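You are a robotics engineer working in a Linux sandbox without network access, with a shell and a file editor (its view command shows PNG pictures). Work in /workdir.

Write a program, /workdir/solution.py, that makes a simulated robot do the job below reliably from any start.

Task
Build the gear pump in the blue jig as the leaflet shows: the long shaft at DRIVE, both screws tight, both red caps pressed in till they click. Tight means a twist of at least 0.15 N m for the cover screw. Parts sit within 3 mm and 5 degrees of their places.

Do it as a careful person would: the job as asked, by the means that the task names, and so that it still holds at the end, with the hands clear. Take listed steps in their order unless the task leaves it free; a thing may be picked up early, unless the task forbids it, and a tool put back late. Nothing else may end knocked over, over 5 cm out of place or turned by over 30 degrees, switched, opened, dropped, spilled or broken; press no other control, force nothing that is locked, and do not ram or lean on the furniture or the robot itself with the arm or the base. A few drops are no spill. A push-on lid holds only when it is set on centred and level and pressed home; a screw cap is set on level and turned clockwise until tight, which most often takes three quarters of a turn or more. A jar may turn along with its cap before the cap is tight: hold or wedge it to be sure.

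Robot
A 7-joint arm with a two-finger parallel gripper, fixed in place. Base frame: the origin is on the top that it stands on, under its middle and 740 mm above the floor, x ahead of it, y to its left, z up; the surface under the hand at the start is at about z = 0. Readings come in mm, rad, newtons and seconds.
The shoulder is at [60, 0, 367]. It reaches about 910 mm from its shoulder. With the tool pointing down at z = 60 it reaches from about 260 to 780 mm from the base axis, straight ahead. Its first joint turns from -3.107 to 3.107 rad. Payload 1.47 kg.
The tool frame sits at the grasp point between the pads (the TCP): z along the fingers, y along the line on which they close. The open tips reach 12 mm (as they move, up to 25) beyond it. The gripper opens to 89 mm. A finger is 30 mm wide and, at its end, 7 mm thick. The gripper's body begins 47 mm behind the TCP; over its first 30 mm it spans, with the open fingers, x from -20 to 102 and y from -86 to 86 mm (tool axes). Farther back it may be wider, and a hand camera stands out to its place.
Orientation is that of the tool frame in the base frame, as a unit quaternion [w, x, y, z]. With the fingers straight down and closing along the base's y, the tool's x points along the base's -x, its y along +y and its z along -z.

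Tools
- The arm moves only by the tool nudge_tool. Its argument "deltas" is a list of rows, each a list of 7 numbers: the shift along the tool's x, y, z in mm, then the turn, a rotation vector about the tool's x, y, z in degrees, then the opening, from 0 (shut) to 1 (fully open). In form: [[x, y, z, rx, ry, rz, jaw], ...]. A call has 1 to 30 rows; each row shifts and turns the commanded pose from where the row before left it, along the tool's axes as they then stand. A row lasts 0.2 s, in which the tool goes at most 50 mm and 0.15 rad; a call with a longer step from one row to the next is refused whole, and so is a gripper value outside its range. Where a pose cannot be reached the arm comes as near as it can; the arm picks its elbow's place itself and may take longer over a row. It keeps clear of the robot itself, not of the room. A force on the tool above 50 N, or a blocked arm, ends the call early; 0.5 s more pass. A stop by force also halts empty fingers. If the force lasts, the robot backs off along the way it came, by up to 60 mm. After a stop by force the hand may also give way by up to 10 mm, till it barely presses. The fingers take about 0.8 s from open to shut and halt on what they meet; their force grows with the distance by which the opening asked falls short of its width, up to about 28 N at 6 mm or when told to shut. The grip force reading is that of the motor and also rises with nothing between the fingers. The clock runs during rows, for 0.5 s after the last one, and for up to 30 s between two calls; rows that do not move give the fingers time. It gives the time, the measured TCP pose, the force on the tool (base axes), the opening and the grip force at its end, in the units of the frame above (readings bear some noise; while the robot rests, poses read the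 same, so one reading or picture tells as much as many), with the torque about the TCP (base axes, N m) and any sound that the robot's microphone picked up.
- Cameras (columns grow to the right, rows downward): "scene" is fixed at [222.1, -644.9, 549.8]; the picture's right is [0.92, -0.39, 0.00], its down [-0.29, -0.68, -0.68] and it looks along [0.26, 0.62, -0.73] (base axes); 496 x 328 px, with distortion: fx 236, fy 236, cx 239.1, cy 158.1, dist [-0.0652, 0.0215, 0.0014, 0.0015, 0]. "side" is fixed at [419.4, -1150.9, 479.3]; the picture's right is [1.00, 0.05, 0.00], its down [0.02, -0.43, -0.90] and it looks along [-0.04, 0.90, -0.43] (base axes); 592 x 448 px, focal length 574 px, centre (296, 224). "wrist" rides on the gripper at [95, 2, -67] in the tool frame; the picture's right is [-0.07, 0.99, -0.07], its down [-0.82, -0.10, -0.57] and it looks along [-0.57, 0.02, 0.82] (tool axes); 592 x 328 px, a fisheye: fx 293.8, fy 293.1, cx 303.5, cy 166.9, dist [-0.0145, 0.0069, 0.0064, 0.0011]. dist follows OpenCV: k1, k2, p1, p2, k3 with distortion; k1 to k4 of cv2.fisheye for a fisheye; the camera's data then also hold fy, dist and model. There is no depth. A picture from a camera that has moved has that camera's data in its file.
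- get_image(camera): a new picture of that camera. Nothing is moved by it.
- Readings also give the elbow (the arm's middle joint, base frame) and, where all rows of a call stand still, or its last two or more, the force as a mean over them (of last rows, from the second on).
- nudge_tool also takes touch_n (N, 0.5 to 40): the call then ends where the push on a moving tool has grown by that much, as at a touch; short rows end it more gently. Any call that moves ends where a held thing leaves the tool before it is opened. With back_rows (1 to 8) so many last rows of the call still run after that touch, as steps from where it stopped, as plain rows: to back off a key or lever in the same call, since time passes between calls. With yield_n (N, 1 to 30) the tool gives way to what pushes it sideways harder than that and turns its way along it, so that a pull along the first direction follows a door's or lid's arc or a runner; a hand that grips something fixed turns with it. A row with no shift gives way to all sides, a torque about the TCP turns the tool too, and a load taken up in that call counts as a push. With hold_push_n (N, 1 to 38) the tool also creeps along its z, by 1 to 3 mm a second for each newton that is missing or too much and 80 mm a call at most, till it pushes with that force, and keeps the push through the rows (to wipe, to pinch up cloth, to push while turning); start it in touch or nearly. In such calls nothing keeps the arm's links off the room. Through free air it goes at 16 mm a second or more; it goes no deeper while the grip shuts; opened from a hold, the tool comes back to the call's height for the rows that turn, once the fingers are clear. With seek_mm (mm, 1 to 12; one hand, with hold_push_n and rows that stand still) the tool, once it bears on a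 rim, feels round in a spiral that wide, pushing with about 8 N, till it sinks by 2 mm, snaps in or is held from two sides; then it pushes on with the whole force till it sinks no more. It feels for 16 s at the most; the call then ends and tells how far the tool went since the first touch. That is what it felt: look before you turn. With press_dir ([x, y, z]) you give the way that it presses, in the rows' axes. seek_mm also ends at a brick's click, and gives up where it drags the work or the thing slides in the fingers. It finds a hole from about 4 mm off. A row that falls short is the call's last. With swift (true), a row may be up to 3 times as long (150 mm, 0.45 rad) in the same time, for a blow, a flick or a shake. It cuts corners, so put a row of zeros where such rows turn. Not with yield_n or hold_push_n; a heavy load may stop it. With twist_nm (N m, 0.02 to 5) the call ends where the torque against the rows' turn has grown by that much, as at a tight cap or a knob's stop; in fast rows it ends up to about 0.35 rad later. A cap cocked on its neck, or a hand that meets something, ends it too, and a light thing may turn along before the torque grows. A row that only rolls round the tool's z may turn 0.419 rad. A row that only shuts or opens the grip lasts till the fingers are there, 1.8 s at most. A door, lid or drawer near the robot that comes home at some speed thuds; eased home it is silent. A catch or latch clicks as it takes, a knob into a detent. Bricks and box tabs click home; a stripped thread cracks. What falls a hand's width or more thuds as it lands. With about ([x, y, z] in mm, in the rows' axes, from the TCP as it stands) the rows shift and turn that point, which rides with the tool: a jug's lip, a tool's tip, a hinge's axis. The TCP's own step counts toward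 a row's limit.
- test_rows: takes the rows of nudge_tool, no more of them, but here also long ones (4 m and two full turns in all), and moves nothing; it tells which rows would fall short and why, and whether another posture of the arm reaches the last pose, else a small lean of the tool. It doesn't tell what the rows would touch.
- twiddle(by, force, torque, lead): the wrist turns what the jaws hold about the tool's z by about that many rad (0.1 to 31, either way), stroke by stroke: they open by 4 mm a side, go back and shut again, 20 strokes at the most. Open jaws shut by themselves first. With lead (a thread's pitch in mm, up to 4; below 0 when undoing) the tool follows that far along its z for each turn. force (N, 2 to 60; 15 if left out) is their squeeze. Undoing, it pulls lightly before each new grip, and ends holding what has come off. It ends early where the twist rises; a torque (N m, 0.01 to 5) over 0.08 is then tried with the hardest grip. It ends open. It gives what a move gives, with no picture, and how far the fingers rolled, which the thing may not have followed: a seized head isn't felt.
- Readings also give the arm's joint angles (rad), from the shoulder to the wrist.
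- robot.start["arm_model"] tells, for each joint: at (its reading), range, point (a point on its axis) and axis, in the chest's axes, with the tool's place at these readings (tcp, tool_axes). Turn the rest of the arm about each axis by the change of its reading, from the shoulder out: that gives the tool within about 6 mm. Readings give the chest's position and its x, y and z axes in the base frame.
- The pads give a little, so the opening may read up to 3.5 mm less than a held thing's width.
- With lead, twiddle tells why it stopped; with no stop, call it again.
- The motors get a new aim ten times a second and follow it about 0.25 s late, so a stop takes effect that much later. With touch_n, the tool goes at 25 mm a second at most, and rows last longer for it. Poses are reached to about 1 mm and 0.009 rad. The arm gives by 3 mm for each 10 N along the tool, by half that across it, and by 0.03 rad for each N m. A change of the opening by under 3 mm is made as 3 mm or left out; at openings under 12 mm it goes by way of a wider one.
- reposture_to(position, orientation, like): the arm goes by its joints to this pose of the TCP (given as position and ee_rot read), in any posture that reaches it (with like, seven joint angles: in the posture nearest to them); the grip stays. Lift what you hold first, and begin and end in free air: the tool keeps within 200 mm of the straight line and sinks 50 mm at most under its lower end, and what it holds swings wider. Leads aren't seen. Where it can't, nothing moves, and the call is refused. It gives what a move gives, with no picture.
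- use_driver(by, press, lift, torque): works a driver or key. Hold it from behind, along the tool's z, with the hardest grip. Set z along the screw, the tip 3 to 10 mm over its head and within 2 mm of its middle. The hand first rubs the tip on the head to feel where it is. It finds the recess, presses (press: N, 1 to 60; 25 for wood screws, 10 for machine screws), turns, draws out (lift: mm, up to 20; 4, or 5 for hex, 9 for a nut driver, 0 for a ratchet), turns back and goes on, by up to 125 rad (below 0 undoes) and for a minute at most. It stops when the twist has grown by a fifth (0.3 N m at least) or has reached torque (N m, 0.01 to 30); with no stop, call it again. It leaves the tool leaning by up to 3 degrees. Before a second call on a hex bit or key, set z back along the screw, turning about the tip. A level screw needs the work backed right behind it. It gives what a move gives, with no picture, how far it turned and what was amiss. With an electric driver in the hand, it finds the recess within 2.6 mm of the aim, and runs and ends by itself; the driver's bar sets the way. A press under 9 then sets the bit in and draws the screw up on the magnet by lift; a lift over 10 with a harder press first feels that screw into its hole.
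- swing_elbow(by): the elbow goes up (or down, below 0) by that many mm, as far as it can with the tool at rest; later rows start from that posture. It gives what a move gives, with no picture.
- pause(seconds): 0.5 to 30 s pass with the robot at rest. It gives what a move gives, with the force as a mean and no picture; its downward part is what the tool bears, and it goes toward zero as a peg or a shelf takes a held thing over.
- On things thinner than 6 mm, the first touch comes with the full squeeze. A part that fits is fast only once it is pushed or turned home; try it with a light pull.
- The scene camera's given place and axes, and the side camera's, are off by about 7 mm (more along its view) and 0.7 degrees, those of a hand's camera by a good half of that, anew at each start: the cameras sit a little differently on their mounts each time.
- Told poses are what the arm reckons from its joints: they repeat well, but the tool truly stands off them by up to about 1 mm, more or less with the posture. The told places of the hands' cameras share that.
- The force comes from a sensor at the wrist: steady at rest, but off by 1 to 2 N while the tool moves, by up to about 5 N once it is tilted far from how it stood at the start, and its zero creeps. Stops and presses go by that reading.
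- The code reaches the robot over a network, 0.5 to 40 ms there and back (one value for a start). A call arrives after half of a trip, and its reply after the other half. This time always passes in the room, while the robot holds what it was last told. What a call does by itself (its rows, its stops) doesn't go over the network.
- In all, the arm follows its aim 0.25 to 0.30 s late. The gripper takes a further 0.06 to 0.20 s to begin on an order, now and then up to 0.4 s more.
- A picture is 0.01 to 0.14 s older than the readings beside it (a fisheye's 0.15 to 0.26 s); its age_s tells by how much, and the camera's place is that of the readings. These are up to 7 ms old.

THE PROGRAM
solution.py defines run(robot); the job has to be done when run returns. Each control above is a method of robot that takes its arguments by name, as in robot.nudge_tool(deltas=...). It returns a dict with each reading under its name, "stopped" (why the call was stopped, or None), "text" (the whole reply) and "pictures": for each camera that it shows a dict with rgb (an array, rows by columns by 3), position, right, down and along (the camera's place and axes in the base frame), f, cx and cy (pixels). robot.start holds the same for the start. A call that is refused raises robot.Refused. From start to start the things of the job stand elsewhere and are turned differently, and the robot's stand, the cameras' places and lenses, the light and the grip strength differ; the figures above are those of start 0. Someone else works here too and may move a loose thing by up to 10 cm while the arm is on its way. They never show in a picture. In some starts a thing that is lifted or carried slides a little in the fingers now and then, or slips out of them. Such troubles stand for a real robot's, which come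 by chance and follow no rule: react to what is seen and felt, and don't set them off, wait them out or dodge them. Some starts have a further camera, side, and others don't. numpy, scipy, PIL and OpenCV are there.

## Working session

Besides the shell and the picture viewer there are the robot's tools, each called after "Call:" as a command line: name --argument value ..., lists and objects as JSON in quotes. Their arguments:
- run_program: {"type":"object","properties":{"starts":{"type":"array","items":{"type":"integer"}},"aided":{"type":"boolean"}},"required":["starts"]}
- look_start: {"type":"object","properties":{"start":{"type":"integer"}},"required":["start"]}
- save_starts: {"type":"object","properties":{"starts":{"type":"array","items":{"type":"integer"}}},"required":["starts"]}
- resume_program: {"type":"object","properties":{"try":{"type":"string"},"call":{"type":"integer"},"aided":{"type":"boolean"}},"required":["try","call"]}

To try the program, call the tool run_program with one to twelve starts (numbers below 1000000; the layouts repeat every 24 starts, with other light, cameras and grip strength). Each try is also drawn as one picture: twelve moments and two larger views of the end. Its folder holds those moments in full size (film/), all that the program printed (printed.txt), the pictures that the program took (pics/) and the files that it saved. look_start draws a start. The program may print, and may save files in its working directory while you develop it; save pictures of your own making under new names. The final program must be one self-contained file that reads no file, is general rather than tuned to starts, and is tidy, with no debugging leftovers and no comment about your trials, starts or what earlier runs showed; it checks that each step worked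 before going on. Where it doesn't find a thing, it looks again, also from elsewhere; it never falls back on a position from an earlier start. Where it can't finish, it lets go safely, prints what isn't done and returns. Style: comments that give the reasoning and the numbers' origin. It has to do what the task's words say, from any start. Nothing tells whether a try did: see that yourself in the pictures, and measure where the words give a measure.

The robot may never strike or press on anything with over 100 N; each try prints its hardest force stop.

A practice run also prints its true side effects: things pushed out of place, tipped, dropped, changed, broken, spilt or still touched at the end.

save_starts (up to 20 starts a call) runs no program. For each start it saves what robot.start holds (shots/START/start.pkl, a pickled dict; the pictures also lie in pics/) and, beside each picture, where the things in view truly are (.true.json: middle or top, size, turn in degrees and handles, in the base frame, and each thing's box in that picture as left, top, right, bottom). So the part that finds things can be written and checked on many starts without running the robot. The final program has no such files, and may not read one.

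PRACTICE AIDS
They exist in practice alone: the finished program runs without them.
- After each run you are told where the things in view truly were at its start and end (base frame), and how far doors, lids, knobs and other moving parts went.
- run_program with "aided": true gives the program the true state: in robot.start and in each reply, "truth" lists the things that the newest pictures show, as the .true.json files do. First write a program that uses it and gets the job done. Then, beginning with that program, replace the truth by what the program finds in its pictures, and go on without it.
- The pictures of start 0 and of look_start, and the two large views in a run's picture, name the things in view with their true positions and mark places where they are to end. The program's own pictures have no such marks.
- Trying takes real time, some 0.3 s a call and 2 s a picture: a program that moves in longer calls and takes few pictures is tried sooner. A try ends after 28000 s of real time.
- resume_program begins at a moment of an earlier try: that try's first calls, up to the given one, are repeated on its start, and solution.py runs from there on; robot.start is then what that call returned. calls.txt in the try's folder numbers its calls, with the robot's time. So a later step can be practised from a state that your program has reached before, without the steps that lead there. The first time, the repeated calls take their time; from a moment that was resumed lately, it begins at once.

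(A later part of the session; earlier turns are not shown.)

```bash
cd /workdir && cat src/06_bench.py src/07_looking.py
```

```text
# ---------------------------------------------------------------------------------------------
# What is known about the bench
# ---------------------------------------------------------------------------------------------

# The plainest come first: what has been recognised is blanked for the rest. The two gears can be
# taken for each other, so they are decided together.
SEARCH_ORDER = [(KEY,), (COVER,), (HOUSING,), (END_PLATE,), (CAP,), (BUSH,), (SCREW,), (DRIVE_GEAR, IDLER_GEAR),
                (DOWEL,)]


def grown(corners, margin):
    return corners + margin * sum(unit(corners - np.roll(corners, way, 0)) for way in (-1, 1))


class Part:
    def __init__(self, kind):
        self.kind = kind
        self.seen = None        # its last Sighting, while it lies loose
        self.seat = None        # its pose in the pump's frame, once it is in the pump
        self.where = None       # where its middle was last seen, put down or lost
        self.release = None     # the move with which it could be taken as it was let go
        self.tries = 0
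        self.doubted = self.pressed = False

    def is_near(self, centre):
        return self.where is not None and np.linalg.norm((self.where - centre)[:2]) < 60


class Bench:
    def __init__(self, jig, leaflet):
        self.jig = self.pump = jig
        self.leaflet = leaflet
        kinds = [END_PLATE, HOUSING, COVER, DRIVE_GEAR, IDLER_GEAR] + 2 * [BUSH, DOWEL, SCREW, CAP] + [KEY]
        self.parts = [Part(kind) for kind in kinds]
        self.key = self.parts[-1]
        self.misses = []        # sightings at which the jaws shut on nothing

    @property
    def top(self):
        """A frame on the bench top, under the jig."""
        return raised(self.jig, -JIG_THICKNESS)

    def frame_of(self, kind):
        """The frame in which such a part's seat is given."""
        return self.jig if kind is KEY else self.pump

    def fixtures(self):
        return [place(self.jig, corners) for corners in [JIG_OUTLINE, *JIG_STOPS, *RACKS, KEY_HOLDER]]

    def ledges(self):
        """Level tops onto which a part may fall, each as a frame and its half sizes."""
        tops = [(self.jig, corners) for corners in [JIG_OUTLINE, *RACKS, KEY_HOLDER]]
        slab = self.top_slab()
        if slab:
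            tops.append((self.pump @ slab.seat, Slab.OUTLINE + [0, 0, slab.kind.length]))
        return [(frame @ shift(*corners.mean(0)), *(np.ptp(corners, axis=0)[:2] / 2 + 30)) for frame, corners in tops]

    def ledge_edges(self):
        """The outlines of those things, and of the holes in them."""
        rims = [sides(corners * [1, 1, 0] + [0, 0, height], 0, 5) for corners in self.fixtures()
                for height in (corners[0, 2] - 0.5, self.top[2, 3])]
        rims += [loop(place(self.jig, circle(x, y, top, kind.sections[0, 2] + 0.5, 12)))
                 for kind, holes in RACK_HOLES.items() for x, y, _, top in holes]
        slab = self.top_slab()
        if slab:
            pose, marks = self.pump @ slab.seat, slab.kind.rims
            rims += [np.c_[place(pose, marks[:, :3]), marks[:, 3:] @ pose[:3, :3].T]]
            rims += [sides(place(pose, Slab.OUTLINE + [0, 0, height]), 0, 5) for height in (0, slab.kind.length)]
        return np.vstack(rims)

    def holes(self, kind):
        """Where such a part may stand in a hole, each as its spot and the height of the hole's mouth."""
        holes = [(self.jig, hole) for hole in RACK_HOLES.get(kind, [])]
        if kind is CAP and self.top_slab() and self.top_slab().kind is COVER:
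            taken = [part.seat[1, 3] for part in self.parts if part.kind is CAP and part.seat is not None]
            holes += [(self.pump, (x, y, 45.3, 52)) for x, y in PORTS if not np.isclose(y, taken).any()]
        return [(frame @ shift(x, y, bottom), frame[2, 3] + top) for frame, (x, y, bottom, top) in holes]

    def part_obstacles(self, parts):
        return [points for part in parts if part.seen or part.seat is not None
                for points in part.kind.obstacles(part.seen.pose if part.seen else self.pump @ part.seat)]

    def room(self, without=None):
        # The leaflet is a flight of steps up its slope; its prop reaches 195 mm back.
        leaflet = [place(self.leaflet, rectangle(-214, 214, y, 195, min(268, (y + 9) * np.tan(np.radians(62)))))
                   for y in range(-3, 140, 6)]
        parts = self.part_obstacles([part for part in self.parts if part is not without])
        if not (without and without.kind is KEY):       # the key is tall, so its place is shunned even unseen
            parts.append(place(self.jig, KEY_HANDLE))
        lost = [part.kind.length for part in self.parts if not part.seen and part.seat is None and part is not without]
        return HeightMap(self.top[2, 3], STAND + self.fixtures() + leaflet + parts,
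                         unseen=self.jig[2, 3] + max(lost, default=-np.inf))

    def prepare(self, view):
        """Blanks the leaflet, whose drawings look like parts, and learns the colours."""
        view.blank(place(self.leaflet, LEAFLET * 1.03 - [0, 4, 0]))
        points = place(self.top, block((-330, 480), (-215, 260), (0.5, 0.5), 10))
        view.learn_materials(points[self.room().above(points, 8) > 0])
        return view

    def top_slab(self):
        return max((part for part in self.parts if part.seat is not None and isinstance(part.kind, Slab)),
                   key=lambda part: part.seat[2, 3], default=None)

    def find_pump(self, views):
        """The pump can shift by a millimetre in the jig. Tells whether its top was made out."""
        slab = self.top_slab()
        seen = Sighting(views, slab.kind, self.pump @ slab.seat, reaches=(6, 3, 1.5))
        pump = seen.fitted @ inverse(slab.seat)
        found = seen.quality > 0.4 and np.abs(untwist(inverse(self.jig) @ pump)).max() < 4
        if found:
            self.pump = raised(pump, self.jig[2, 3] - pump[2, 3])
        return found

    def recognise(self, views, parts, frame, half_x, half_y):
        """Looks for these loose parts in a patch of the bench. Those that are not there count as lost."""
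        for part in parts:
            part.seen = None
        views = [view.copy() for view in views]
        for view in views if frame[2, 3] > self.top[2, 3] + 1 else []:
            view.strike_out(self.ledge_edges())     # a bright corner looks much like a dowel
        rest = [view.copy() for view in views]
        for view, corners in itertools.product(rest, self.fixtures()):
            for drop in np.arange(0, corners[0, 2] - frame[2, 3] - 0.5, 3):
                view.blank(grown(corners, 1.5) - [0, 0, drop])
        plan = Plan(rest, frame, half_x, half_y)
        for kinds in SEARCH_ORDER:
            wanted = [part for part in parts if part.kind in kinds]
            if not wanted:
                continue
            for view, points in itertools.product(rest, self.part_obstacles(self.parts)):
                if points[:, 2].max() > frame[2, 3] + 1:
                    view.cover(np.maximum(points, [-np.inf, -np.inf, frame[2, 3]]), 2)
            for view, points in itertools.product(views, self.part_obstacles([self.key])):
                view.cover(points, 2)       # it may hide what stands in the racks
            options = {kind: self.sightings(kind, views, plan) for kind in {part.kind for part in wanted}}
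            choices = [choice for choice in itertools.product(*[options[part.kind] + [None] for part in wanted])
                       if not any(a and b and a.overlaps(b) for a, b in itertools.combinations(choice, 2))]
            best = max(choices, key=lambda choice: sum(seen.evidence for seen in choice if seen))
            for part, seen in zip(wanted, best):
                part.seen, part.where = seen, seen.middle if seen else part.where

    def recognise_on_ledges(self, views, part):
        found, where = [], part.where
        for patch in self.ledges():
            self.recognise(views, [part], *patch)
            found += filter(None, [part.seen])
        part.seen = max(found, key=lambda seen: seen.evidence, default=None)
        part.where = part.seen.middle if part.seen else where

    def sightings(self, kind, views, plan):
        """Whatever looks like this kind of part, on the bench top or in its rack."""
        x, y = np.meshgrid(plan.xs, plan.ys)
        free = np.abs(self.room().above(place(plan.frame, np.stack([x, y, 0 * x], -1)), 2, OVERHANG)) < 1
        guesses = [(False, spot, tilt, -np.inf) for tilt in kind.rests for spot in plan.search(kind, tilt, free, 3)]
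        for spot, mouth in self.holes(kind):
            if (np.abs(point(inverse(plan.frame) @ spot)[:2]) < [plan.xs[-1], plan.ys[-1]]).all():
                guesses += [(True, spot @ spin("z", yaw), 0, mouth) for yaw in kind.yaws(0)[::2]]
        found = []
        for racked, spot, tilt, floor in guesses:
            middle = point(spot @ kind.resting(tilt), z=kind.length / 2)
            near = [view.tinted(kind.material) for view in nearest_views(views if racked else plan.views, middle)]
            if near:
                # The key leans in its holder, by up to 5 mm at the handle.
                found.append(Sighting(near, kind, spot, tilt, floor, (12, 7) * (kind is KEY) + (4, 2.5, 1.5)))
                # A chance match is unlikely in one given hole, but the bench's bright edge is like a lying dowel.
                found[-1].evidence += 1 if racked else -0.7 * (kind is DOWEL and middle[2] < self.jig[2, 3])
        # A slab that lies flat gives about 14.
        if isinstance(kind, Slab) and plan.frame[2, 3] < self.jig[2, 3] - 1 and all(seen.evidence < 10 for seen in found):
            found += self.propped(kind, views, plan)
        return [seen for seen in found if seen.evidence > 1.3
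                and sum(miss.kind is kind and np.linalg.norm(miss.middle - seen.middle) < 4 for miss in self.misses) < 2
                and not any(part.seen and part.seen.overlaps(seen) for part in self.parts)]

    def propped(self, kind, views, plan):
        """Whatever looks like this slab at any slant, from the bench top up to the pump's height."""
        views, found = [view.copy() for view in views], []
        for view in views:
            view.strike_out(self.ledge_edges())
            for points in self.part_obstacles([part for part in self.parts if part.seen]):
                view.cover(points)
        for height in range(5, 70, 12):
            level = Plan(views, raised(plan.frame, height), -plan.xs[0], -plan.ys[0])
            for guess in level.search(kind, 0, np.ones((len(plan.ys), len(plan.xs))), 1):
                near = [view.tinted(kind.material) for view in nearest_views(views, point(guess))]
                found += [Propped(near, kind, guess, plan.frame)] if near else []
        return [seen for seen in found if seen.quality > 0.55]


# ---------------------------------------------------------------------------------------------
# Looking around
# ---------------------------------------------------------------------------------------------

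class Eye:
    """Takes the wrist camera to where it can see, and keeps the bench up to date."""

    def __init__(self, arm):
        self.arm = arm
        self.mount = np.eye(4)      # the camera's true pose in the frame of its told one
        self.bench = None
        self.shut_view = View(arm.robot.start["pictures"]["wrist"])     # the last one with shut jaws
        self.camera = inverse(arm.pose) @ self.shut_view.told

    def picture(self):
        self.arm.run([self.arm.row()])      # a picture is up to 0.26 s old, so the arm must have been still
        picture = self.arm.robot.get_image(camera="wrist")["pictures"]["wrist"]
        view = View(picture, self.mount, (self.arm.pose, self.arm.width))
        if self.arm.width < 1:
            self.shut_view = view.copy()
        return self.bench.prepare(view) if self.bench else view

    def aims(self, target, distance, turn=0, lean=-15, roll=0, angle=22):
        """Tool poses that show the target, and how far each is from the one asked for.

        The turn counts from the heading toward the shoulder, which keeps the last joint mid-range.
        The target is seen at that angle from the tool's z; the fingertips come into view at 46.
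        """
        turns, leans, rolls, extra = combinations(range(-180, 180, 30), range(-24, 37, 12), (-15, 0, 15),
                                                  (0, 25, 50, 80, 120, 170))
        ray = point(spin("y", -angle), z=1)
        poses = (shift(*target) @ facing(bearing(self.arm.chain.shoulder - target) + turn + turns)
                 @ spin("x", roll + rolls) @ spin("y", -lean - leans)
                 @ shift(*(-point(self.camera) - ray * (distance + extra)[:, None]).T))
        return poses, np.abs(turns) / 40 + np.abs(leans) / 9 + np.abs(rolls) / 9 + extra / 30

    def visit(self, room, poses, costs):
        """A picture from the cheapest of the poses that the arm can take, or None."""
        order = np.argsort(costs)
        high = place(poses, finger_points(0))[..., 2].min(1) > room.unseen + Arm.MARGIN
        order = order[(np.isfinite(costs) & high & self.arm.within_reach(poses))[order]]
        for k in order[:600]:
            if self.arm.headroom(room, poses[k], 0) > Arm.MARGIN and self.arm.posture_for(room, poses[k]) is not None:
                try:
                    self.arm.travel(room, poses[k], 0)
                    return self.picture()
                except NoWay:
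                    continue
        return None

    def look(self, room, target, *aim):
        return self.visit(room, *self.aims(target, *aim))

    def find_jig(self):
        """The jig's rough pose, and a picture of it from high above."""
        unknown = HeightMap(268, STAND)     # so far, anything may be as tall as the leaflet
        patches = [patch for picture in self.arm.robot.start["pictures"].values() for patch in blue_patches(View(picture))]
        targets = [point(pose) for _, pose in sorted(patches, key=lambda patch: patch[0])[:3]]
        targets += [point(spin("z", angle), 450) for angle in (0, -45, 45, -90, 90)]
        for target in targets:
            view = self.look(unknown, target, 400, 0, -20)
            for misfit, pose in blue_patches(view) if view else []:
                marks = [mark_yellowness(view, pose @ spin("z", yaw)) for yaw in (0, 180)]
                if misfit < 0.45 and abs(marks[0] - marks[1]) > 0.4:
                    return pose @ spin("z", 180 * np.argmax(marks)), view
        raise CannotFinish("the jig was not found")

    def set_up(self):
        """Finds the jig, the leaflet and the parts."""
        self.bench, self.mount = None, np.eye(4)
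        jig, view = self.find_jig()
        views = [view]
        for x in (0, 200, -200):
            views += filter(None, [self.look(HeightMap(268, STAND), point(jig, x, 130), 420, 0, -25)])
            leaflet, score = find_leaflet(views, raised(jig, -JIG_THICKNESS))
            if score > 0.3:
                break
        else:
            raise CannotFinish("the leaflet was not found, so the arm cannot keep clear of it")
        # The jig's height is still open by a centimetre, and no part stands higher than 68 mm.
        room = HeightMap(80, Bench(raised(jig, 8), leaflet @ shift(0, -15, 8)).room().obstacles)
        aims = ((210, 100, -10, 0, 24), (230, 40, -32, 0, 16), (210, 0, -15, 12, 22), (210, -40, 8, 0, 26),
                (210, -110, -15, 0, 20))
        close = list(filter(None, [self.look(room, point(jig), *aim) for aim in aims]))
        jig = self.calibrate(close, JigModel([]), raised(jig, np.array([-7, 0, 7])), (20, 14, 10))
        self.bench = Bench(jig, self.place_leaflet(views + close, jig))
        height = self.feel_jig(jig)
        # The jig alone leaves its yaw open by a degree. The racks, seen from all over the bench, settle it.
        swept = self.sweep(*self.area, 0)
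        jig = self.calibrate(close + swept, JigModel(RACKS, height), [jig], ())
        self.bench = Bench(jig, self.place_leaflet(views + close, jig))
        self.bench.recognise(swept, self.bench.parts, *self.area)

    def feel_jig(self, jig):
        """The height of the jig's top by touch. The pictures confuse it with the camera's own by up to 3 mm."""
        arm, room = self.arm, self.bench.room()
        tool = Planner(arm, room).touch(point(jig))
        arm.travel(room, raised(tool, 80), 0)
        arm.move(raised(tool, 15), step=20)
        touched = arm.feel(raised(tool, -7), step=3)
        error = arm.height - tool[2, 3]
        arm.move(raised(tool, 80))
        if not touched or abs(error) > 5:
            raise Setback("the jig was not felt where it was seen")
        return jig[2, 3] + error

    def calibrate(self, views, model, guesses, reaches):
        """Returns the jig's pose and notes the camera's mount."""
        fits = [fit_edges(views, model, np.r_[point(jig), heading_of(jig), untwist(self.mount)],
                          [20, 20, 10, 5, 4, 4, 4, 0.6, 0.6, 0.6], reaches + (7, 4, 3, 2, 1.5)) for jig in guesses]
        values, share = max(fits, key=lambda fit: fit[1])
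        if share < 0.65:        # a true fit finds nine tenths of the edges, a false one about half
            raise Setback("the pictures of the jig do not agree")
        self.mount = twist(values[4:])
        return model.poses(values, views[0])[0]

    def place_leaflet(self, views, jig):
        for view in views:
            view.pose = view.told @ self.mount
        return find_leaflet(views, raised(jig, -JIG_THICKNESS))[0]

    @property
    def area(self):
        """The patch of the bench that is searched for parts: its frame and its half sizes."""
        return self.bench.top @ shift(70, 0, 0), 420, 290

    def shown(self, room, cameras, cells):
        """Which cells of the bench each camera pose would show steeply, with room for a whole part."""
        clear = cv2.erode(self.shut_view.clear, np.ones((45, 45)))
        shown = np.zeros((len(cameras), len(cells)), bool)
        for good, camera in zip(shown, cameras):
            rays = point(camera) - cells
            good[:] = (unit(rays)[:, 2] > 0.83) & (np.linalg.norm(rays, axis=1) < 400)
            good[good] = View.sample(clear, self.shut_view.project(cells[good], camera), cv2.INTER_NEAREST) > 0
            good[good] = ~room.hides(cells[good], point(camera))
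        return shown

    def sweep(self, frame, half_x, half_y, turn):
        """Pictures of a patch of the bench, each from where it adds the most that has not been seen."""
        room = self.bench.room()
        safe = HeightMap(room.table + 70, room.obstacles)       # parts may stand anywhere
        cells = place(frame, block((-half_x + 25, half_x - 25), (-half_y + 25, half_y - 25), (8, 8), 22))
        cells = cells[room.above(cells, 5, OVERHANG) > 0]
        poses, costs = [], []
        for target in place(frame, block((-half_x + 70, half_x - 70), (-half_y + 70, half_y - 70), (0, 0), 70)):
            turns, leans = combinations(range(-180, 180, 45), (-28, -14, 0))
            hands = facing(bearing(self.arm.chain.shoulder - target) + turn + turns, leans)
            poses.append(shift(*target) @ hands @ shift(*-point(self.camera) - point(spin("y", -28), z=285)))
            costs.append(np.abs(turns) / 300)
        poses, costs = np.concatenate(poses), np.concatenate(costs)
        shown = self.shown(room, poses @ self.camera, cells)
        views, unseen = [], np.ones(len(cells), bool)
        for _ in range(16):
            gains = shown[:, unseen].sum(1)
            way = np.linalg.norm(point(poses) - point(self.arm.pose), axis=1) / 500
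            view = self.visit(safe, poses, np.where(gains > 3, costs + way - np.log(gains + 1), np.inf))
            if view is None:
                break
            views.append(view)
            unseen &= ~self.shown(room, (self.arm.pose @ self.camera)[None], cells)[0]
        return views

    def loose_parts(self):
        return [part for part in self.bench.parts if part.seat is None]

    def survey(self, turn):
        """Finds all the loose parts anew."""
        self.bench.recognise(self.sweep(*self.area, turn), self.loose_parts(), *self.area)

    def lost_parts(self):
        return [part for part in self.loose_parts() if not part.seen]

    def search_near(self, centre, views):
        """Looks for lost parts round a point: on the bench top, and on whatever they may have fallen onto."""
        bench, half = self.bench, 170
        frame = shift(*centre[:2], bench.top[2, 3])
        missed = [part for part in self.lost_parts() if part.is_near(centre)]
        for part in missed:
            part.where = None
        views = views + self.sweep(frame, half, half, 0)
        bench.recognise(views, self.lost_parts(), frame, half, half)
        for part in self.lost_parts():
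            if part.kind in [other.kind for other in missed]:
                bench.recognise_on_ledges(views, part)

    def find(self, kind):
        """A loose part of this kind, just seen from close by, as are its neighbours."""
        bench, turns = self.bench, [0, 70, -70]
        holes = [point(spot, z=kind.length / 2) for spot, _ in bench.holes(kind)]
        parts = [part for part in self.loose_parts() if part.kind is kind]
        for _ in range(14):
            known = [part for part in parts if part.where is not None]
            if not known:
                if holes:
                    parts[0].where = holes.pop()
                elif turns:
                    self.survey(turns.pop(0))
                continue
            # Of two alike, one on the pump goes first, then one that stands, unless it has already given trouble.
            target = min(known, key=lambda part: part.tries // 3 - 2 * part.is_near(point(bench.pump))
                         + 0.5 * bool(part.seen and part.seen.tilt > 20)
                         + np.linalg.norm(part.where - point(self.arm.pose)) / 3000)
            target.tries += 1
            centre = target.where
            near = [part for part in self.loose_parts() if part.is_near(centre)]
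            views = self.close_views(centre + [0, 0, 5], bench.room(target))
            if not views:
                target.seen = target.where = None
                continue
            levels = defaultdict(list)
            for part in near:
                levels[round(part.seen.spot[2, 3] - bench.top[2, 3]) if part.seen and part.seen.floor == -np.inf else 0].append(part)
            for level, group in levels.items():
                bench.recognise(views, group, shift(*centre[:2], bench.top[2, 3] + level), 100, 100)
            found = [part for part in near if part.kind is kind and part.seen and np.linalg.norm(part.where - centre) < 25]
            if any(not part.seen for part in near):
                self.search_near(centre, views)
            if found:
                return min(found, key=lambda part: np.linalg.norm(part.where - centre))
        raise CannotFinish(f"no {kind.name} was found")

    def inspect(self, part):
        """Looks down on the pump, notes how it now lies and tells whether the part shows in its seat."""
        bench, slab = self.bench, self.bench.top_slab()
        top = point(bench.pump @ slab.seat, z=slab.kind.length)
        turn = np.clip(wrap(heading_of(self.arm.pose) - bearing(self.arm.chain.shoulder - top)), -60, 60)
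        view = self.look(bench.room(), top, 165, turn, -18)
        if not view:
            raise Setback("the camera cannot get over the pump")
        if not bench.find_pump([view]):
            if part is slab:
                return False
            raise Setback("the pump cannot be made out")
        if part is slab or part.kind in (DOWEL, SCREW):     # those two are better felt than seen
            return True
        spots = bench.pump @ shift(*point(part.seat)) @ spin("z", part.kind.yaws(0))
        seen = max((Sighting([view.tinted(part.kind.material)], part.kind, spot, 0, top[2] - 2, (2, 1.5)) for spot in spots),
                   key=lambda seen: seen.quality)
        part.seat = shift(*point(part.seat)) @ spin("z", heading_of(inverse(bench.pump) @ seen.pose))
        return seen.quality > 0.25

    def close_views(self, target, room):
        """Two pictures from close by, some 35 degrees apart, so that heights show too."""
        views, turn = [], self.arm.favour
        for roll in (-17, 17):
            poses, costs = self.aims(target, 175, turn, -15, roll)
            eyes = point(poses @ self.camera)
            costs += 5 * room.hides(target + circle(0, 0, 2, 9, 6), eyes[:, None]).mean(1)
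            for view in views:
                apart = np.degrees(np.arccos(np.clip(unit(eyes - target) @ unit(view.eye - target), -1, 1)))
                costs += np.maximum(0, 28 - apart) / 4
            views += filter(None, [self.visit(self.bench.room(), poses, costs)])
            turn = heading_of(self.arm.pose) - bearing(self.arm.chain.shoulder - target)
        return views
```

```bash
cd /workdir && cat ev && cat lg && cat zoom.py && ls runs/051_start80 && cat runs/051_start80/printed.txt | tail -20
```

```text
#!/bin/bash
# events of a run: ev RUN [from to]
awk -v a=${2:-0} -v b=${3:-99999} '$1>=a&&$1<=b&&$3~/^[A-Z]/' runs/$1/log.txt | sed -E 's/  +/ /g; s/\[ /[/g; s/ \]/]/g; s/ top in tool//' | cut -c1-${W:-150}
#!/bin/bash
awk -v a=$2 -v b=$3 '$1>=a&&$1<=b' runs/$1/log.txt | grep -v "picture \[" | sed -E 's/  +/ /g; s/\[ /[/g; s/ \]/]/g; s/\/move//; s/\/visit//;s/insert\/lower/L/' | cut -c1-${W:-150}
"""zoom.py RUN x y z half n... : crops round a jig-frame point, without overlay"""
from rl import *
D=pics(sys.argv[1]); p=list(map(float,sys.argv[2:5])); h=int(sys.argv[5]); ims=[]
for n in sys.argv[6:]:
    d=D[int(n)]; v=view(d); u,w=v.project(point(d['bench']['jig'],*p)).round().astype(int)
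    im=np.pad(gam(v.picture['rgb']),((h,h),(h,h),(0,0)))[w:w+2*h,u:u+2*h]; im=cv2.resize(im,(380,380),interpolation=cv2.INTER_CUBIC); cv2.putText(im,n,(2,14),0,.5,(255,255,0),1); ims.append(im)
sheet(ims,3)
calls.txt
film
film.png
log.txt
pics
pics.pkl
printed.txt
solution.py
start.pkl
[207] bush: the part slipped out of the fingers
[483] idler gear: it hangs 17.5 mm above its seat
[546] cover: the part slipped out of the fingers
[749] tightening the screws: the key has slid in the fingers and is taken anew
[837] tightening the screws: the key has slid in the fingers and is taken anew
[943] tightening the screws: the key has slid in the fingers and is taken anew
[1221] tightening the screws: the key has slid in the fingers and is taken anew
[1480] cap: it has keeled over between the fingers
[1536] cap: it has keeled over between the fingers
[1580] cap: it has keeled over between the fingers
[1883] Stopped: no cap was found. Not done: cap.
```

```bash
cd /workdir && ./ev 051_start80 1380 1700 | cut -c1-220 | head -70
```

```text
1385 2092.9 TAMP screw -0.2
1394 2102.6 RECOGNISE 2 views 2s hex key [310.2 74.9 52.] T0 ev10.0
1402 2113.1 RECOGNISE 2 views 1s cap [190.9 43.2 -2.] T90 ev1.7
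1402 2113.1 MOVE none 0s
1420 2148.1 RECOGNISE 2 views 1s cap [113.5 51.7 -2.] T90 ev4.2; cap [146.2 44.4 -2.] T90 ev4.2
1430 2161.4 RECOGNISE 2 views 1s cap [113.6 52. -2.] T90 ev4.1; cap [146.5 44.6 -2.] T90 ev4.2
1430 2161.4 MOVE cap 0s seat=None pick h-104 l0 place h-119 l0 w20.0 open23.2 short-0.0 [10. 10. 18.] [-8.7 -125.1 -2.]
1455 2196.2 RECOGNISE 2 views 1s cap [146.4 44.4 -2.] T90 ev4.4
1455 2196.2 MOVE cap 0s seat=(0, -17.4, 44) pick h131 l6 place h-90 l-84 w16.0 open19.2 short-0.0 [-6. 0. 20.4] [-1.3 -17.5 45.3]
1470 2217.0 PUMP False [-1.2 0. -0. 0.4] slid [-1.2 0.] q 0.00
1480 2229.9 PRINT cap: it has keeled over between the fingers
1497 2252.1 RECOGNISE 2 views 1s cap [-0.3 -130.7 -2.] T90 ev4.4; cap LOST
1513 2270.6 RECOGNISE 6 views 1s cap LOST
1513 2270.6 RECOGNISE 6 views 0s cap LOST
1513 2270.6 RECOGNISE 6 views 0s cap LOST
1513 2270.6 RECOGNISE 6 views 0s cap LOST
1513 2270.6 RECOGNISE 6 views 0s cap LOST
1513 2270.6 RECOGNISE 6 views 0s cap LOST
1513 2270.6 RECOGNISE 6 views 0s cap LOST
1513 2270.6 MOVE cap 1s seat=(0, -17.4, 44) pick h150 l-1 place h-90 l-91 w16.0 open26.0 short1.3 [-2. -0. 19.1] [-1.3 -17.5 45.3]
1528 2291.7 PUMP False [-1.2 -0.7 -0. 0.3] slid [-1.2 -0.8] q 0.00
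1536 2303.1 PRINT cap: it has keeled over between the fingers
1553 2323.8 RECOGNISE 2 views 1s cap [-0.2 -130.5 -2.] T90 ev4.8
1553 2323.8 MOVE cap 1s seat=(0, -17.4, 44) pick h-179 l-1 place h-90 l-91 w16.0 open26.0 short1.3 [-2. -0. 19.1] [-1.3 -17.5 45.3]
1570 2345.4 PUMP False [-0.8 -0.6 -0. -0.6] slid [-0.8 -0.6] q 0.00
1580 2358.5 PRINT cap: it has keeled over between the fingers
1598 2382.3 RECOGNISE 2 views 1s cap [0.1 -131. -2.] T90 ev4.3
1598 2382.3 MOVE cap 1s seat=(0, -17.4, 44) pick h152 l-1 place h-90 l-91 w16.0 open26.0 short1.3 [-2. -0. 19.1] [-1.3 -17.5 45.3]
1613 2401.7 PUMP False [-1.3 -0.4 -0. 0.3] slid [-1.3 -0.4] q 0.00
1619 2409.7 LOWERED cap calls 6 off [0.2 0.4 -0.1 0.2 -0.2 -0.1]
1630 2424.9 RECOGNISE 2 views 0s cap [-1.5 -17.8 55.3] T-0 ev5.3
1630 2424.9 MOVE cap 0s seat=(0, 17.4, 44) pick h126 l-0 place h56 l0 w16.0 open23.0 short-0.0 [-0. 0. 15.] [-1.4 17.3 45.3]
1641 2439.0 PUMP True [-1.8 -0.7 -0.1 0.3] slid [-1.8 -0.8] q 0.64
1647 2447.3 LOWERED cap calls 6 off [-0.9 -0.1 -0.2 -0.2 0.4 0.]
1657 2461.1 TAMP cap -0.1
1661 2464.7 PUMP True [-1.7 -0.6 0.3 0.3] slid [-1.7 -0.6] q 0.75
1669 2473.0 RECOGNISE 2 views 0s cap LOST
1685 2490.1 RECOGNISE 6 views 1s cap LOST
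1685 2490.1 RECOGNISE 6 views 0s cap LOST
1685 2490.1 RECOGNISE 6 views 0s cap LOST
1685 2490.1 RECOGNISE 6 views 0s cap LOST
1685 2490.1 RECOGNISE 6 views 0s cap LOST
1685 2490.1 RECOGNISE 6 views 0s cap LOST
1685 2490.1 RECOGNISE 6 views 0s cap LOST
1693 2499.9 RECOGNISE 2 views 0s cap LOST
```

```bash
cd /workdir && W=190 ./lg 051_start80 1455 1492; echo; W=190 ./lg 051_start80 1528 1540;  echo; W=190 ./lg 051_start80 1612 1622; cat dev/log.py | head -80
```

```text
1455 2196.2 fit/find/close_views/picture PIC
1455 2196.2 RECOGNISE 2 views 1s cap [146.4 44.4 -2.] T90 ev4.4
1455 2196.2 MOVE cap 0s seat=(0, -17.4, 44) pick h131 l6 place h-90 l-84 w16.0 open19.2 short-0.0 top in tool [-6. 0. 20.4] [-1.3 -17.5 45.3]
1456 2199.9 fit/advance/take/approach/hover/travel/cross [158.3 30.5 58.4] F [-2.2 -0.2 0.5] T 0.03 -0.33 -0.04 w 0.0 
1457 2200.8 fit/advance/take/approach/hover/travel [158.2 31.1 42.8] F [-2.5 -0.2 0.4] T 0.04 -0.37 -0.04 w 20.1 
1459 2201.5 fit/advance/take/check_still_there/picture PIC
1460 2203.9 fit/advance/take/grasp/feel [158.6 30.5 16.4] F [-2.4 -0.1 0.8] T 0.05 -0.35 -0.03 w 20.1 stopped in row 9: the force on the tool changed by as much as was asked; the commanded p
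1461 2204.9 fit/advance/take/grasp [158. 30.4 17.7] F [-2.2 -0.3 0.3] T 0.04 -0.34 -0.04 w 20.1 
1462 2206.0 fit/advance/take/grasp/jaws [158. 30.5 17.7] F [-2.2 -0.5 0.4] T 0.07 -0.33 -0.04 w 15.5 
1463 2207.9 fit/advance/take/withdraw [157.8 30.6 42.1] F [-2.6 -0.5 0.] T 0.08 -0.40 -0.04 w 15.5 
1464 2209.6 fit/advance/insert/hover/travel/glide [158.3 30.4 166.5] F [-2.5 -0.5 0.3] T 0.08 -0.39 -0.04 w 15.5 
1465 2209.6 fit/advance/insert/hover/travel/cross reposture_to REFUSED it found no way there; nothing moved
1466 2212.4 fit/advance/insert/hover/travel/cross/cross [27.7 -22.8 113.4] F [-4.3 -3.8 -0.6] T 0.47 -0.45 -0.32 w 15.5 
1467 2215.1 fit/advance/insert/hover/travel/cross/cross [-0.7 -37.4 165.9] F [-4.1 -6.3 -1.1] T 0.18 -0.16 0.28 w 15.5 
1468 2216.3 fit/advance/insert/hover/travel [-0.7 -36.5 113.2] F [-4. -6.2 -0.9] T 0.17 -0.13 0.28 w 15.5 
1470 2217.0 fit/advance/insert/picture PIC
1470 2217.0 PUMP False [-1.2 0. -0. 0.4] slid [-1.2 0.] q 0.00
1471 2218.0 fit/advance/L [-0.8 -36.5 113.4] F [-4.1 -6.4 -1.] T 0.18 -0.14 0.29 w 15.5 
1472 2220.1 fit/advance/L/feel [-0.6 -38. 83.3] F [-4. -6.2 -1.] T 0.18 -0.13 0.28 w 15.5 
1473 2221.1 fit/advance/L/settle [-1.3 -37.1 83.5] F [-4. -6.3 -0.9] T 0.17 -0.13 0.28 w 15.5 
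1474 2222.0 fit/advance/L/settle [-0.8 -37. 82.4] F [-4. -6. -0.9] T 0.16 -0.13 0.26 w 15.5 
1475 2223.9 fit/advance/L/feel [-1.4 -37.3 78.7] F [-4.2 -6.3 -0.7] T 0.16 -0.12 0.30 w 15.5 stopped in row 7: the force on the tool changed by as much as was asked; the commanded pose now l
1476 2225.1 fit/advance/L/press/ease [-0.9 -38.6 79.1] F [-1.7 -1.4 3.8] T 0.33 -0.25 0.31 w 15.5 
1477 2226.4 fit/advance/L [0.6 -43.2 80.6] F [-4.8 -6.9 2.3] T 0.19 -0.19 0.24 w 15.5 
1478 2227.6 fit/advance/L/feel [0.4 -42.2 80.5] F [-3.9 -5.9 -0.2] T 0.21 -0.16 0.28 w 15.5 stopped in row 4: the force on the tool changed by as much as was asked; the commanded pose now li
1479 2228.8 fit/advance/L/press/ease [1.8 -46.8 80.6] F [-3.6 -4.9 4.8] T 0.30 -0.26 0.28 w 15.5 
1480 2229.9 fit/advance/L [1. -48.4 86.4] F [-3.9 -6.1 -1.] T 0.20 -0.15 0.27 w 15.5 
1480 2229.9 PRINT cap: it has keeled over between the fingers
1481 2231.2 fit/clear_hand/lay_down/hover/travel/glide [1. -48.1 128.2] F [-4.3 -5.9 -1.2] T 0.21 -0.18 0.22 w 15.5 
1482 2231.2 fit/clear_hand/lay_down/hover/travel/cross reposture_to REFUSED it found no way there; nothing moved
1483 2233.6 fit/clear_hand/lay_down/hover/travel/cross/cross [-44.5 -88.3 84.6] F [-4.1 -3.5 -0.5] T 0.44 -0.43 -0.26 w 15.5 
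1484 2236.0 fit/clear_hand/lay_down/hover/travel/cross/cross [16.8 -136.5 127.7] F [-2.3 -0.3 0.1] T 0.05 -0.36 -0.04 w 15.5 
1485 2237.3 fit/clear_hand/lay_down/hover/travel [17.5 -136.6 37.] F [-2.5 -0.3 0.6] T 0.05 -0.39 -0.04 w 15.5 
1486 2238.3 fit/clear_hand/lay_down [17. -136. 38.3] F [-2.4 -0.5 0.4] T 0.07 -0.38 -0.03 w 15.5 
1487 2239.7 fit/clear_hand/lay_down/feel [17.4 -136.2 33.2] F [-2.3 -0.5 0.6] T 0.07 -0.37 -0.03 w 15.5 stopped in row 4: the force on the tool changed by as much as was asked; the commanded
1488 2241.0 fit/clear_hand/lay_down/let_go/jaws [17.5 -136.1 33.1] F [-2.4 -0.3 0.3] T 0.06 -0.38 -0.03 w 23.6 
1489 2242.5 fit/clear_hand/lay_down/let_go [16.5 -137. 78.2] F [-2.3 -0.2 0.2] T 0.04 -0.35 -0.04 w 23.6 
1490 2244.9 fit/find/close_views/travel/cross [-43.9 -93.4 100.4] F [-1. 1.1 1.] T -0.09 -0.21 0.07 w 23.6 heard: thud
1491 2245.8 fit/find/close_views/travel [-42.9 -94. 101.5] F [-1. 1.1 1.1] T -0.09 -0.19 0.07 w 0.0 

1528 2291.7 fit/advance/insert/picture PIC
1528 2291.7 PUMP False [-1.2 -0.7 -0. 0.3] slid [-1.2 -0.8] q 0.00
1529 2292.7 fit/advance/L [-1.1 -36.3 106.8] F [-4.2 -6.5 -1.1] T 0.07 -0.08 0.30 w 15.5 
1530 2294.8 fit/advance/L/feel [-2.1 -36.5 77.1] F [-4.1 -6.7 -0.9] T 0.04 -0.06 0.34 w 15.5 
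1531 2297.0 fit/advance/L/feel [-1.3 -36.8 72.1] F [-4.3 -7. -0.5] T 0.06 -0.06 0.29 w 15.5 stopped in row 8: the force on the tool changed by as much as was asked; the commanded pose now li
1532 2298.2 fit/advance/L/press/ease [-1. -38.2 72.6] F [-1.2 -1.3 4.2] T 0.22 -0.20 0.36 w 15.5 
1533 2299.5 fit/advance/L [-1. -40.6 74.1] F [-3. -5.5 2.8] T 0.12 -0.15 0.30 w 15.5 
1534 2300.8 fit/advance/L/feel [-1.3 -41.1 74.] F [-4. -6.5 -0.3] T 0.08 -0.08 0.35 w 15.5 stopped in row 4: the force on the tool changed by as much as was asked; the commanded pose now lie
1535 2301.9 fit/advance/L/press/ease [0. -46.3 74.1] F [-2.6 -4.9 4.5] T 0.19 -0.17 0.33 w 15.5 
1536 2303.1 fit/advance/L [-0.4 -47.8 79.8] F [-4. -6.5 -1.3] T 0.11 -0.11 0.33 w 15.5 
1536 2303.1 PRINT cap: it has keeled over between the fingers
1537 2304.6 fit/clear_hand/lay_down/hover/travel/glide [-0.6 -47.7 142.] F [-4. -6.7 -1.] T 0.08 -0.08 0.34 w 15.5 
1538 2304.6 fit/clear_hand/lay_down/hover/travel/cross reposture_to REFUSED it found no way there; nothing moved
1539 2306.8 fit/clear_hand/lay_down/hover/travel/cross/cross [-54.8 -83.1 87.2] F [-3.6 -3.6 -0.6] T 0.45 -0.40 -0.22 w 15.5 
1540 2309.1 fit/clear_hand/lay_down/hover/travel/cross/cross [11.9 -129.4 142.7] F [-2.2 0.1 0.1] T -0.01 -0.35 0.00 w 15.5 

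1613 2401.7 fit/advance/insert/picture PIC
1613 2401.7 PUMP False [-1.3 -0.4 -0. 0.3] slid [-1.3 -0.4] q 0.00
1614 2402.7 fit/advance/L [-1.5 -37.1 107.7] F [-3.8 -6.6 -1.1] T 0.08 -0.07 0.35 w 15.5 
1615 2404.8 fit/advance/L/feel [-1.5 -36. 77.4] F [-3.8 -6.8 -1.1] T 0.07 -0.08 0.38 w 15.5 
1616 2405.7 fit/advance/L/settle [-1.5 -35.8 77.2] F [-3.8 -6.7 -1.] T 0.06 -0.07 0.36 w 15.5 
1617 2406.7 fit/advance/L/settle [-1.5 -37.3 77.2] F [-3.8 -6.7 -1.2] T 0.08 -0.08 0.36 w 15.5 
1618 2408.8 fit/advance/L/feel [-1.7 -37.2 71.2] F [-3.5 -7. -1.2] T 0.05 -0.07 0.38 w 15.5 
1619 2409.7 fit/advance/L/feel [-1.2 -36.7 69.] F [-5.1 -8.1 -0.9] T 0.03 -0.03 0.31 w 15.5 
1619 2409.7 LOWERED cap calls 6 off [0.2 0.4 -0.1 0.2 -0.2 -0.1]
1620 2410.9 fit/advance/insert/let_go/jaws [-1.3 -36.6 68.9] F [-3.9 -6.6 -1.] T 0.07 -0.07 0.33 w 23.6 
1621 2412.4 fit/advance/insert/let_go [-1.9 -35.9 113.1] F [-3.8 -6.7 -1.2] T 0.09 -0.10 0.35 w 23.6 
1622 2413.8 fit/find/close_views/travel/glide [-1.3 -36.8 158.1] F [-3.9 -6.7 -1.2] T 0.09 -0.10 0.35 w 23.6 
import pickle, time, sys, traceback, builtins
np.set_printoptions(precision=1, suppress=True, linewidth=200)
_L=open('log.txt','w'); _D=[]; _S=dict(n=0,t=0,job=None,truth=None)
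def log(*a): builtins.print('%4d %6.1f'%(_S['n'],_S['t']),*a,file=_L,flush=True)
def print(*a): builtins.print('[%d]'%_S['n'],*a); log('PRINT',*a)
def who():
    f=sys._getframe(2); out=[]
    while f:
        n=f.f_code.co_name
        if n not in('run','call','<lambda>','persist','build','wrapped','_run','<module>','do','<listcomp>','<genexpr>') and 'solution' in f.f_code.co_filename: out.append(n)
        f=f.f_back
    return '/'.join(out[::-1])
class Spy:
    def __init__(s,r): s.r=r; s.start=r.start; s.Refused=r.Refused
    def __getattr__(s,name):
        def call(**kw):
            _S['n']+=1; w=who()
            if _S['t']>_S.get('cap',3400): raise RuntimeError('time cap')
            try: o=getattr(s.r,name)(**kw)
            except s.r.Refused as e: log('  ',w,name,'REFUSED',str(e)[:150]); raise
            _S['t']=o.get('time') or _S['t']; job=_S['job']; B=job and job.bench
            if name=='get_image':
                P=dict(o['pictures']['wrist']); P['png']=cv2.imencode('.png',P.pop('rgb'))[1]
                pickle.dump(dict(n=_S['n'],tag=w,P=P,T=job.arm.pose,w=job.arm.width,truth=o.get('truth'),mount=job.eye.mount,q=job.arm.posture,
                    bench=B and dict(jig=B.jig,pump=B.pump,leaflet=B.leaflet,parts=[(p.kind.name,p.seen and (p.seen.pose,p.seen.spot,p.seen.tilt,p.seen.floor),p.seat) for p in B.parts]),
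                    held=job.hand.part and (job.hand.part.kind.name,tuple(job.hand.move)[:-1]+(job.hand.move.step and (STEPS+[KEY_BACK]).index(job.hand.move.step),))),open('pics.pkl','ab')); log('  ',w,'PIC')
            else:
                p=np.array(o['position']); p=point(inverse(B.jig),*p) if B else p
                log('  ',w,p,'F',np.array(o['contact_force']),'T %.2f %.2f %.2f w %.1f'%(*o['wrist_torque'],o['width']),o.get('stopped') or '',*[l for l in o['text'].splitlines() if 'heard' in l])
            return o
        return call
def hook(cls,name,fn):
    old=getattr(cls,name)
    def wrapped(self,*a,**k):
        t=time.process_time(); pre=fn(self,*a,**k); next(pre); r=old(self,*a,**k)
        try: pre.send((r,time.process_time()-t))
        except StopIteration: pass
        return r
    setattr(cls,name,wrapped)
def JP(p): return point(inverse(_S['job'].bench.jig),*p)
def h(self,robot): _S['job']=self; self.eye=type('E',(),dict(bench=None)); yield
hook(Job,'__init__',h)
def h(self,views,parts,*a):
    r,t=yield
    log('RECOGNISE %d views %.0fs'%(len(views),t),'; '.join('%s %s'%(p.kind.name,'%s T%.0f ev%.1f'%(JP(p.seen.middle),p.seen.tilt,p.seen.evidence) if p.seen else 'LOST') for p in parts))
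hook(Bench,'recognise',h)
def h(self,part,step):
    m,t=yield
    if not m: log('MOVE none %.0fs'%t); return
    a,b=m.pose@m.grip,m.goal@m.grip; jy=heading_of(self.bench.jig)
    log('MOVE %s %.0fs seat=%s pick h%.0f l%.0f place h%.0f l%.0f w%.1f open%.1f short%.1f'%(part.kind.name,t,m.step and m.step.seat,wrap(heading_of(a)-jy),lean_of(a),wrap(heading_of(b)-jy),lean_of(b),m.width,m.opening,m.short),'top in tool',point(inverse(m.grip),z=part.kind.length),JP(point(m.goal)))
hook(Job,'choose_move',h)
def h(self,view):
    g=self.move.grip; yield; n=self.move.grip; k=self.part.kind
    log('GRIP',k.name,'tip moved',point(inverse(n))-point(inverse(g))) if n is not g else 0
hook(Hand,'check_grip',h)
def h(self,views):
    sl=self.top_slab(); s=Sighting(views,sl.kind,self.pump@sl.seat,reaches=(6,3,1.5)); r,t=yield
    log('PUMP',r,untwist(inverse(self.jig)@s.fitted@inverse(sl.seat))[[0,1,2,5]],'slid',untwist(inverse(self.jig)@s.pose@inverse(sl.seat))[:2],'q %.2f'%s.quality)
hook(Bench,'find_pump',h)
def h(self,step): r,t=yield; log('TAMP',step.kind.name,'%.1f'%r)
hook(Job,'tamp',h)
def h(self,goal,depth,step): n=_S['n']; yield; log('LOWERED',step.kind.name,'calls',_S['n']-n,'off',untwist(inverse(goal@self.move.grip)@self.arm.pose))
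hook(Hand,'lower',h)
def h(self,angle,**k): r,t=yield; log('TURN',angle,'yaw %.0f depth %.1f twist %.2f'%(self.yaw-self.first,self.depth,self.twist),'F',self.arm.force,'tip',(self.tip+self.guess)[:2],'head',JP(self.mouth),r[:30])
hook(Driver,'turn',h)
def h(self): yield; log('FELT',self.tip)
hook(Driver,'feel_tip',h)
def h(self,d): yield; log('STOWED depth %.1f'%self.depth,self.arm.force)
hook(Driver,'stow',h)
def h(self,jig): r,t=yield; log('LIFT %.1f'%(r-jig[2,3]))
hook(Eye,'feel_jig',h)
_run=run
def run(robot):
    pickle.dump({k:v for k,v in robot.start.items()},open('start.pkl','wb'))
    try: _run(Spy(robot))
    except Exception: print(''.join(l for l in traceback.format_exc().splitlines(True) if '^^' not in l and '~~' not in l)[-700:])
```

```bash
cd /workdir && python3 rl.py 051_start80 1470 1528 1570 1613
```

```text
(no output)
```

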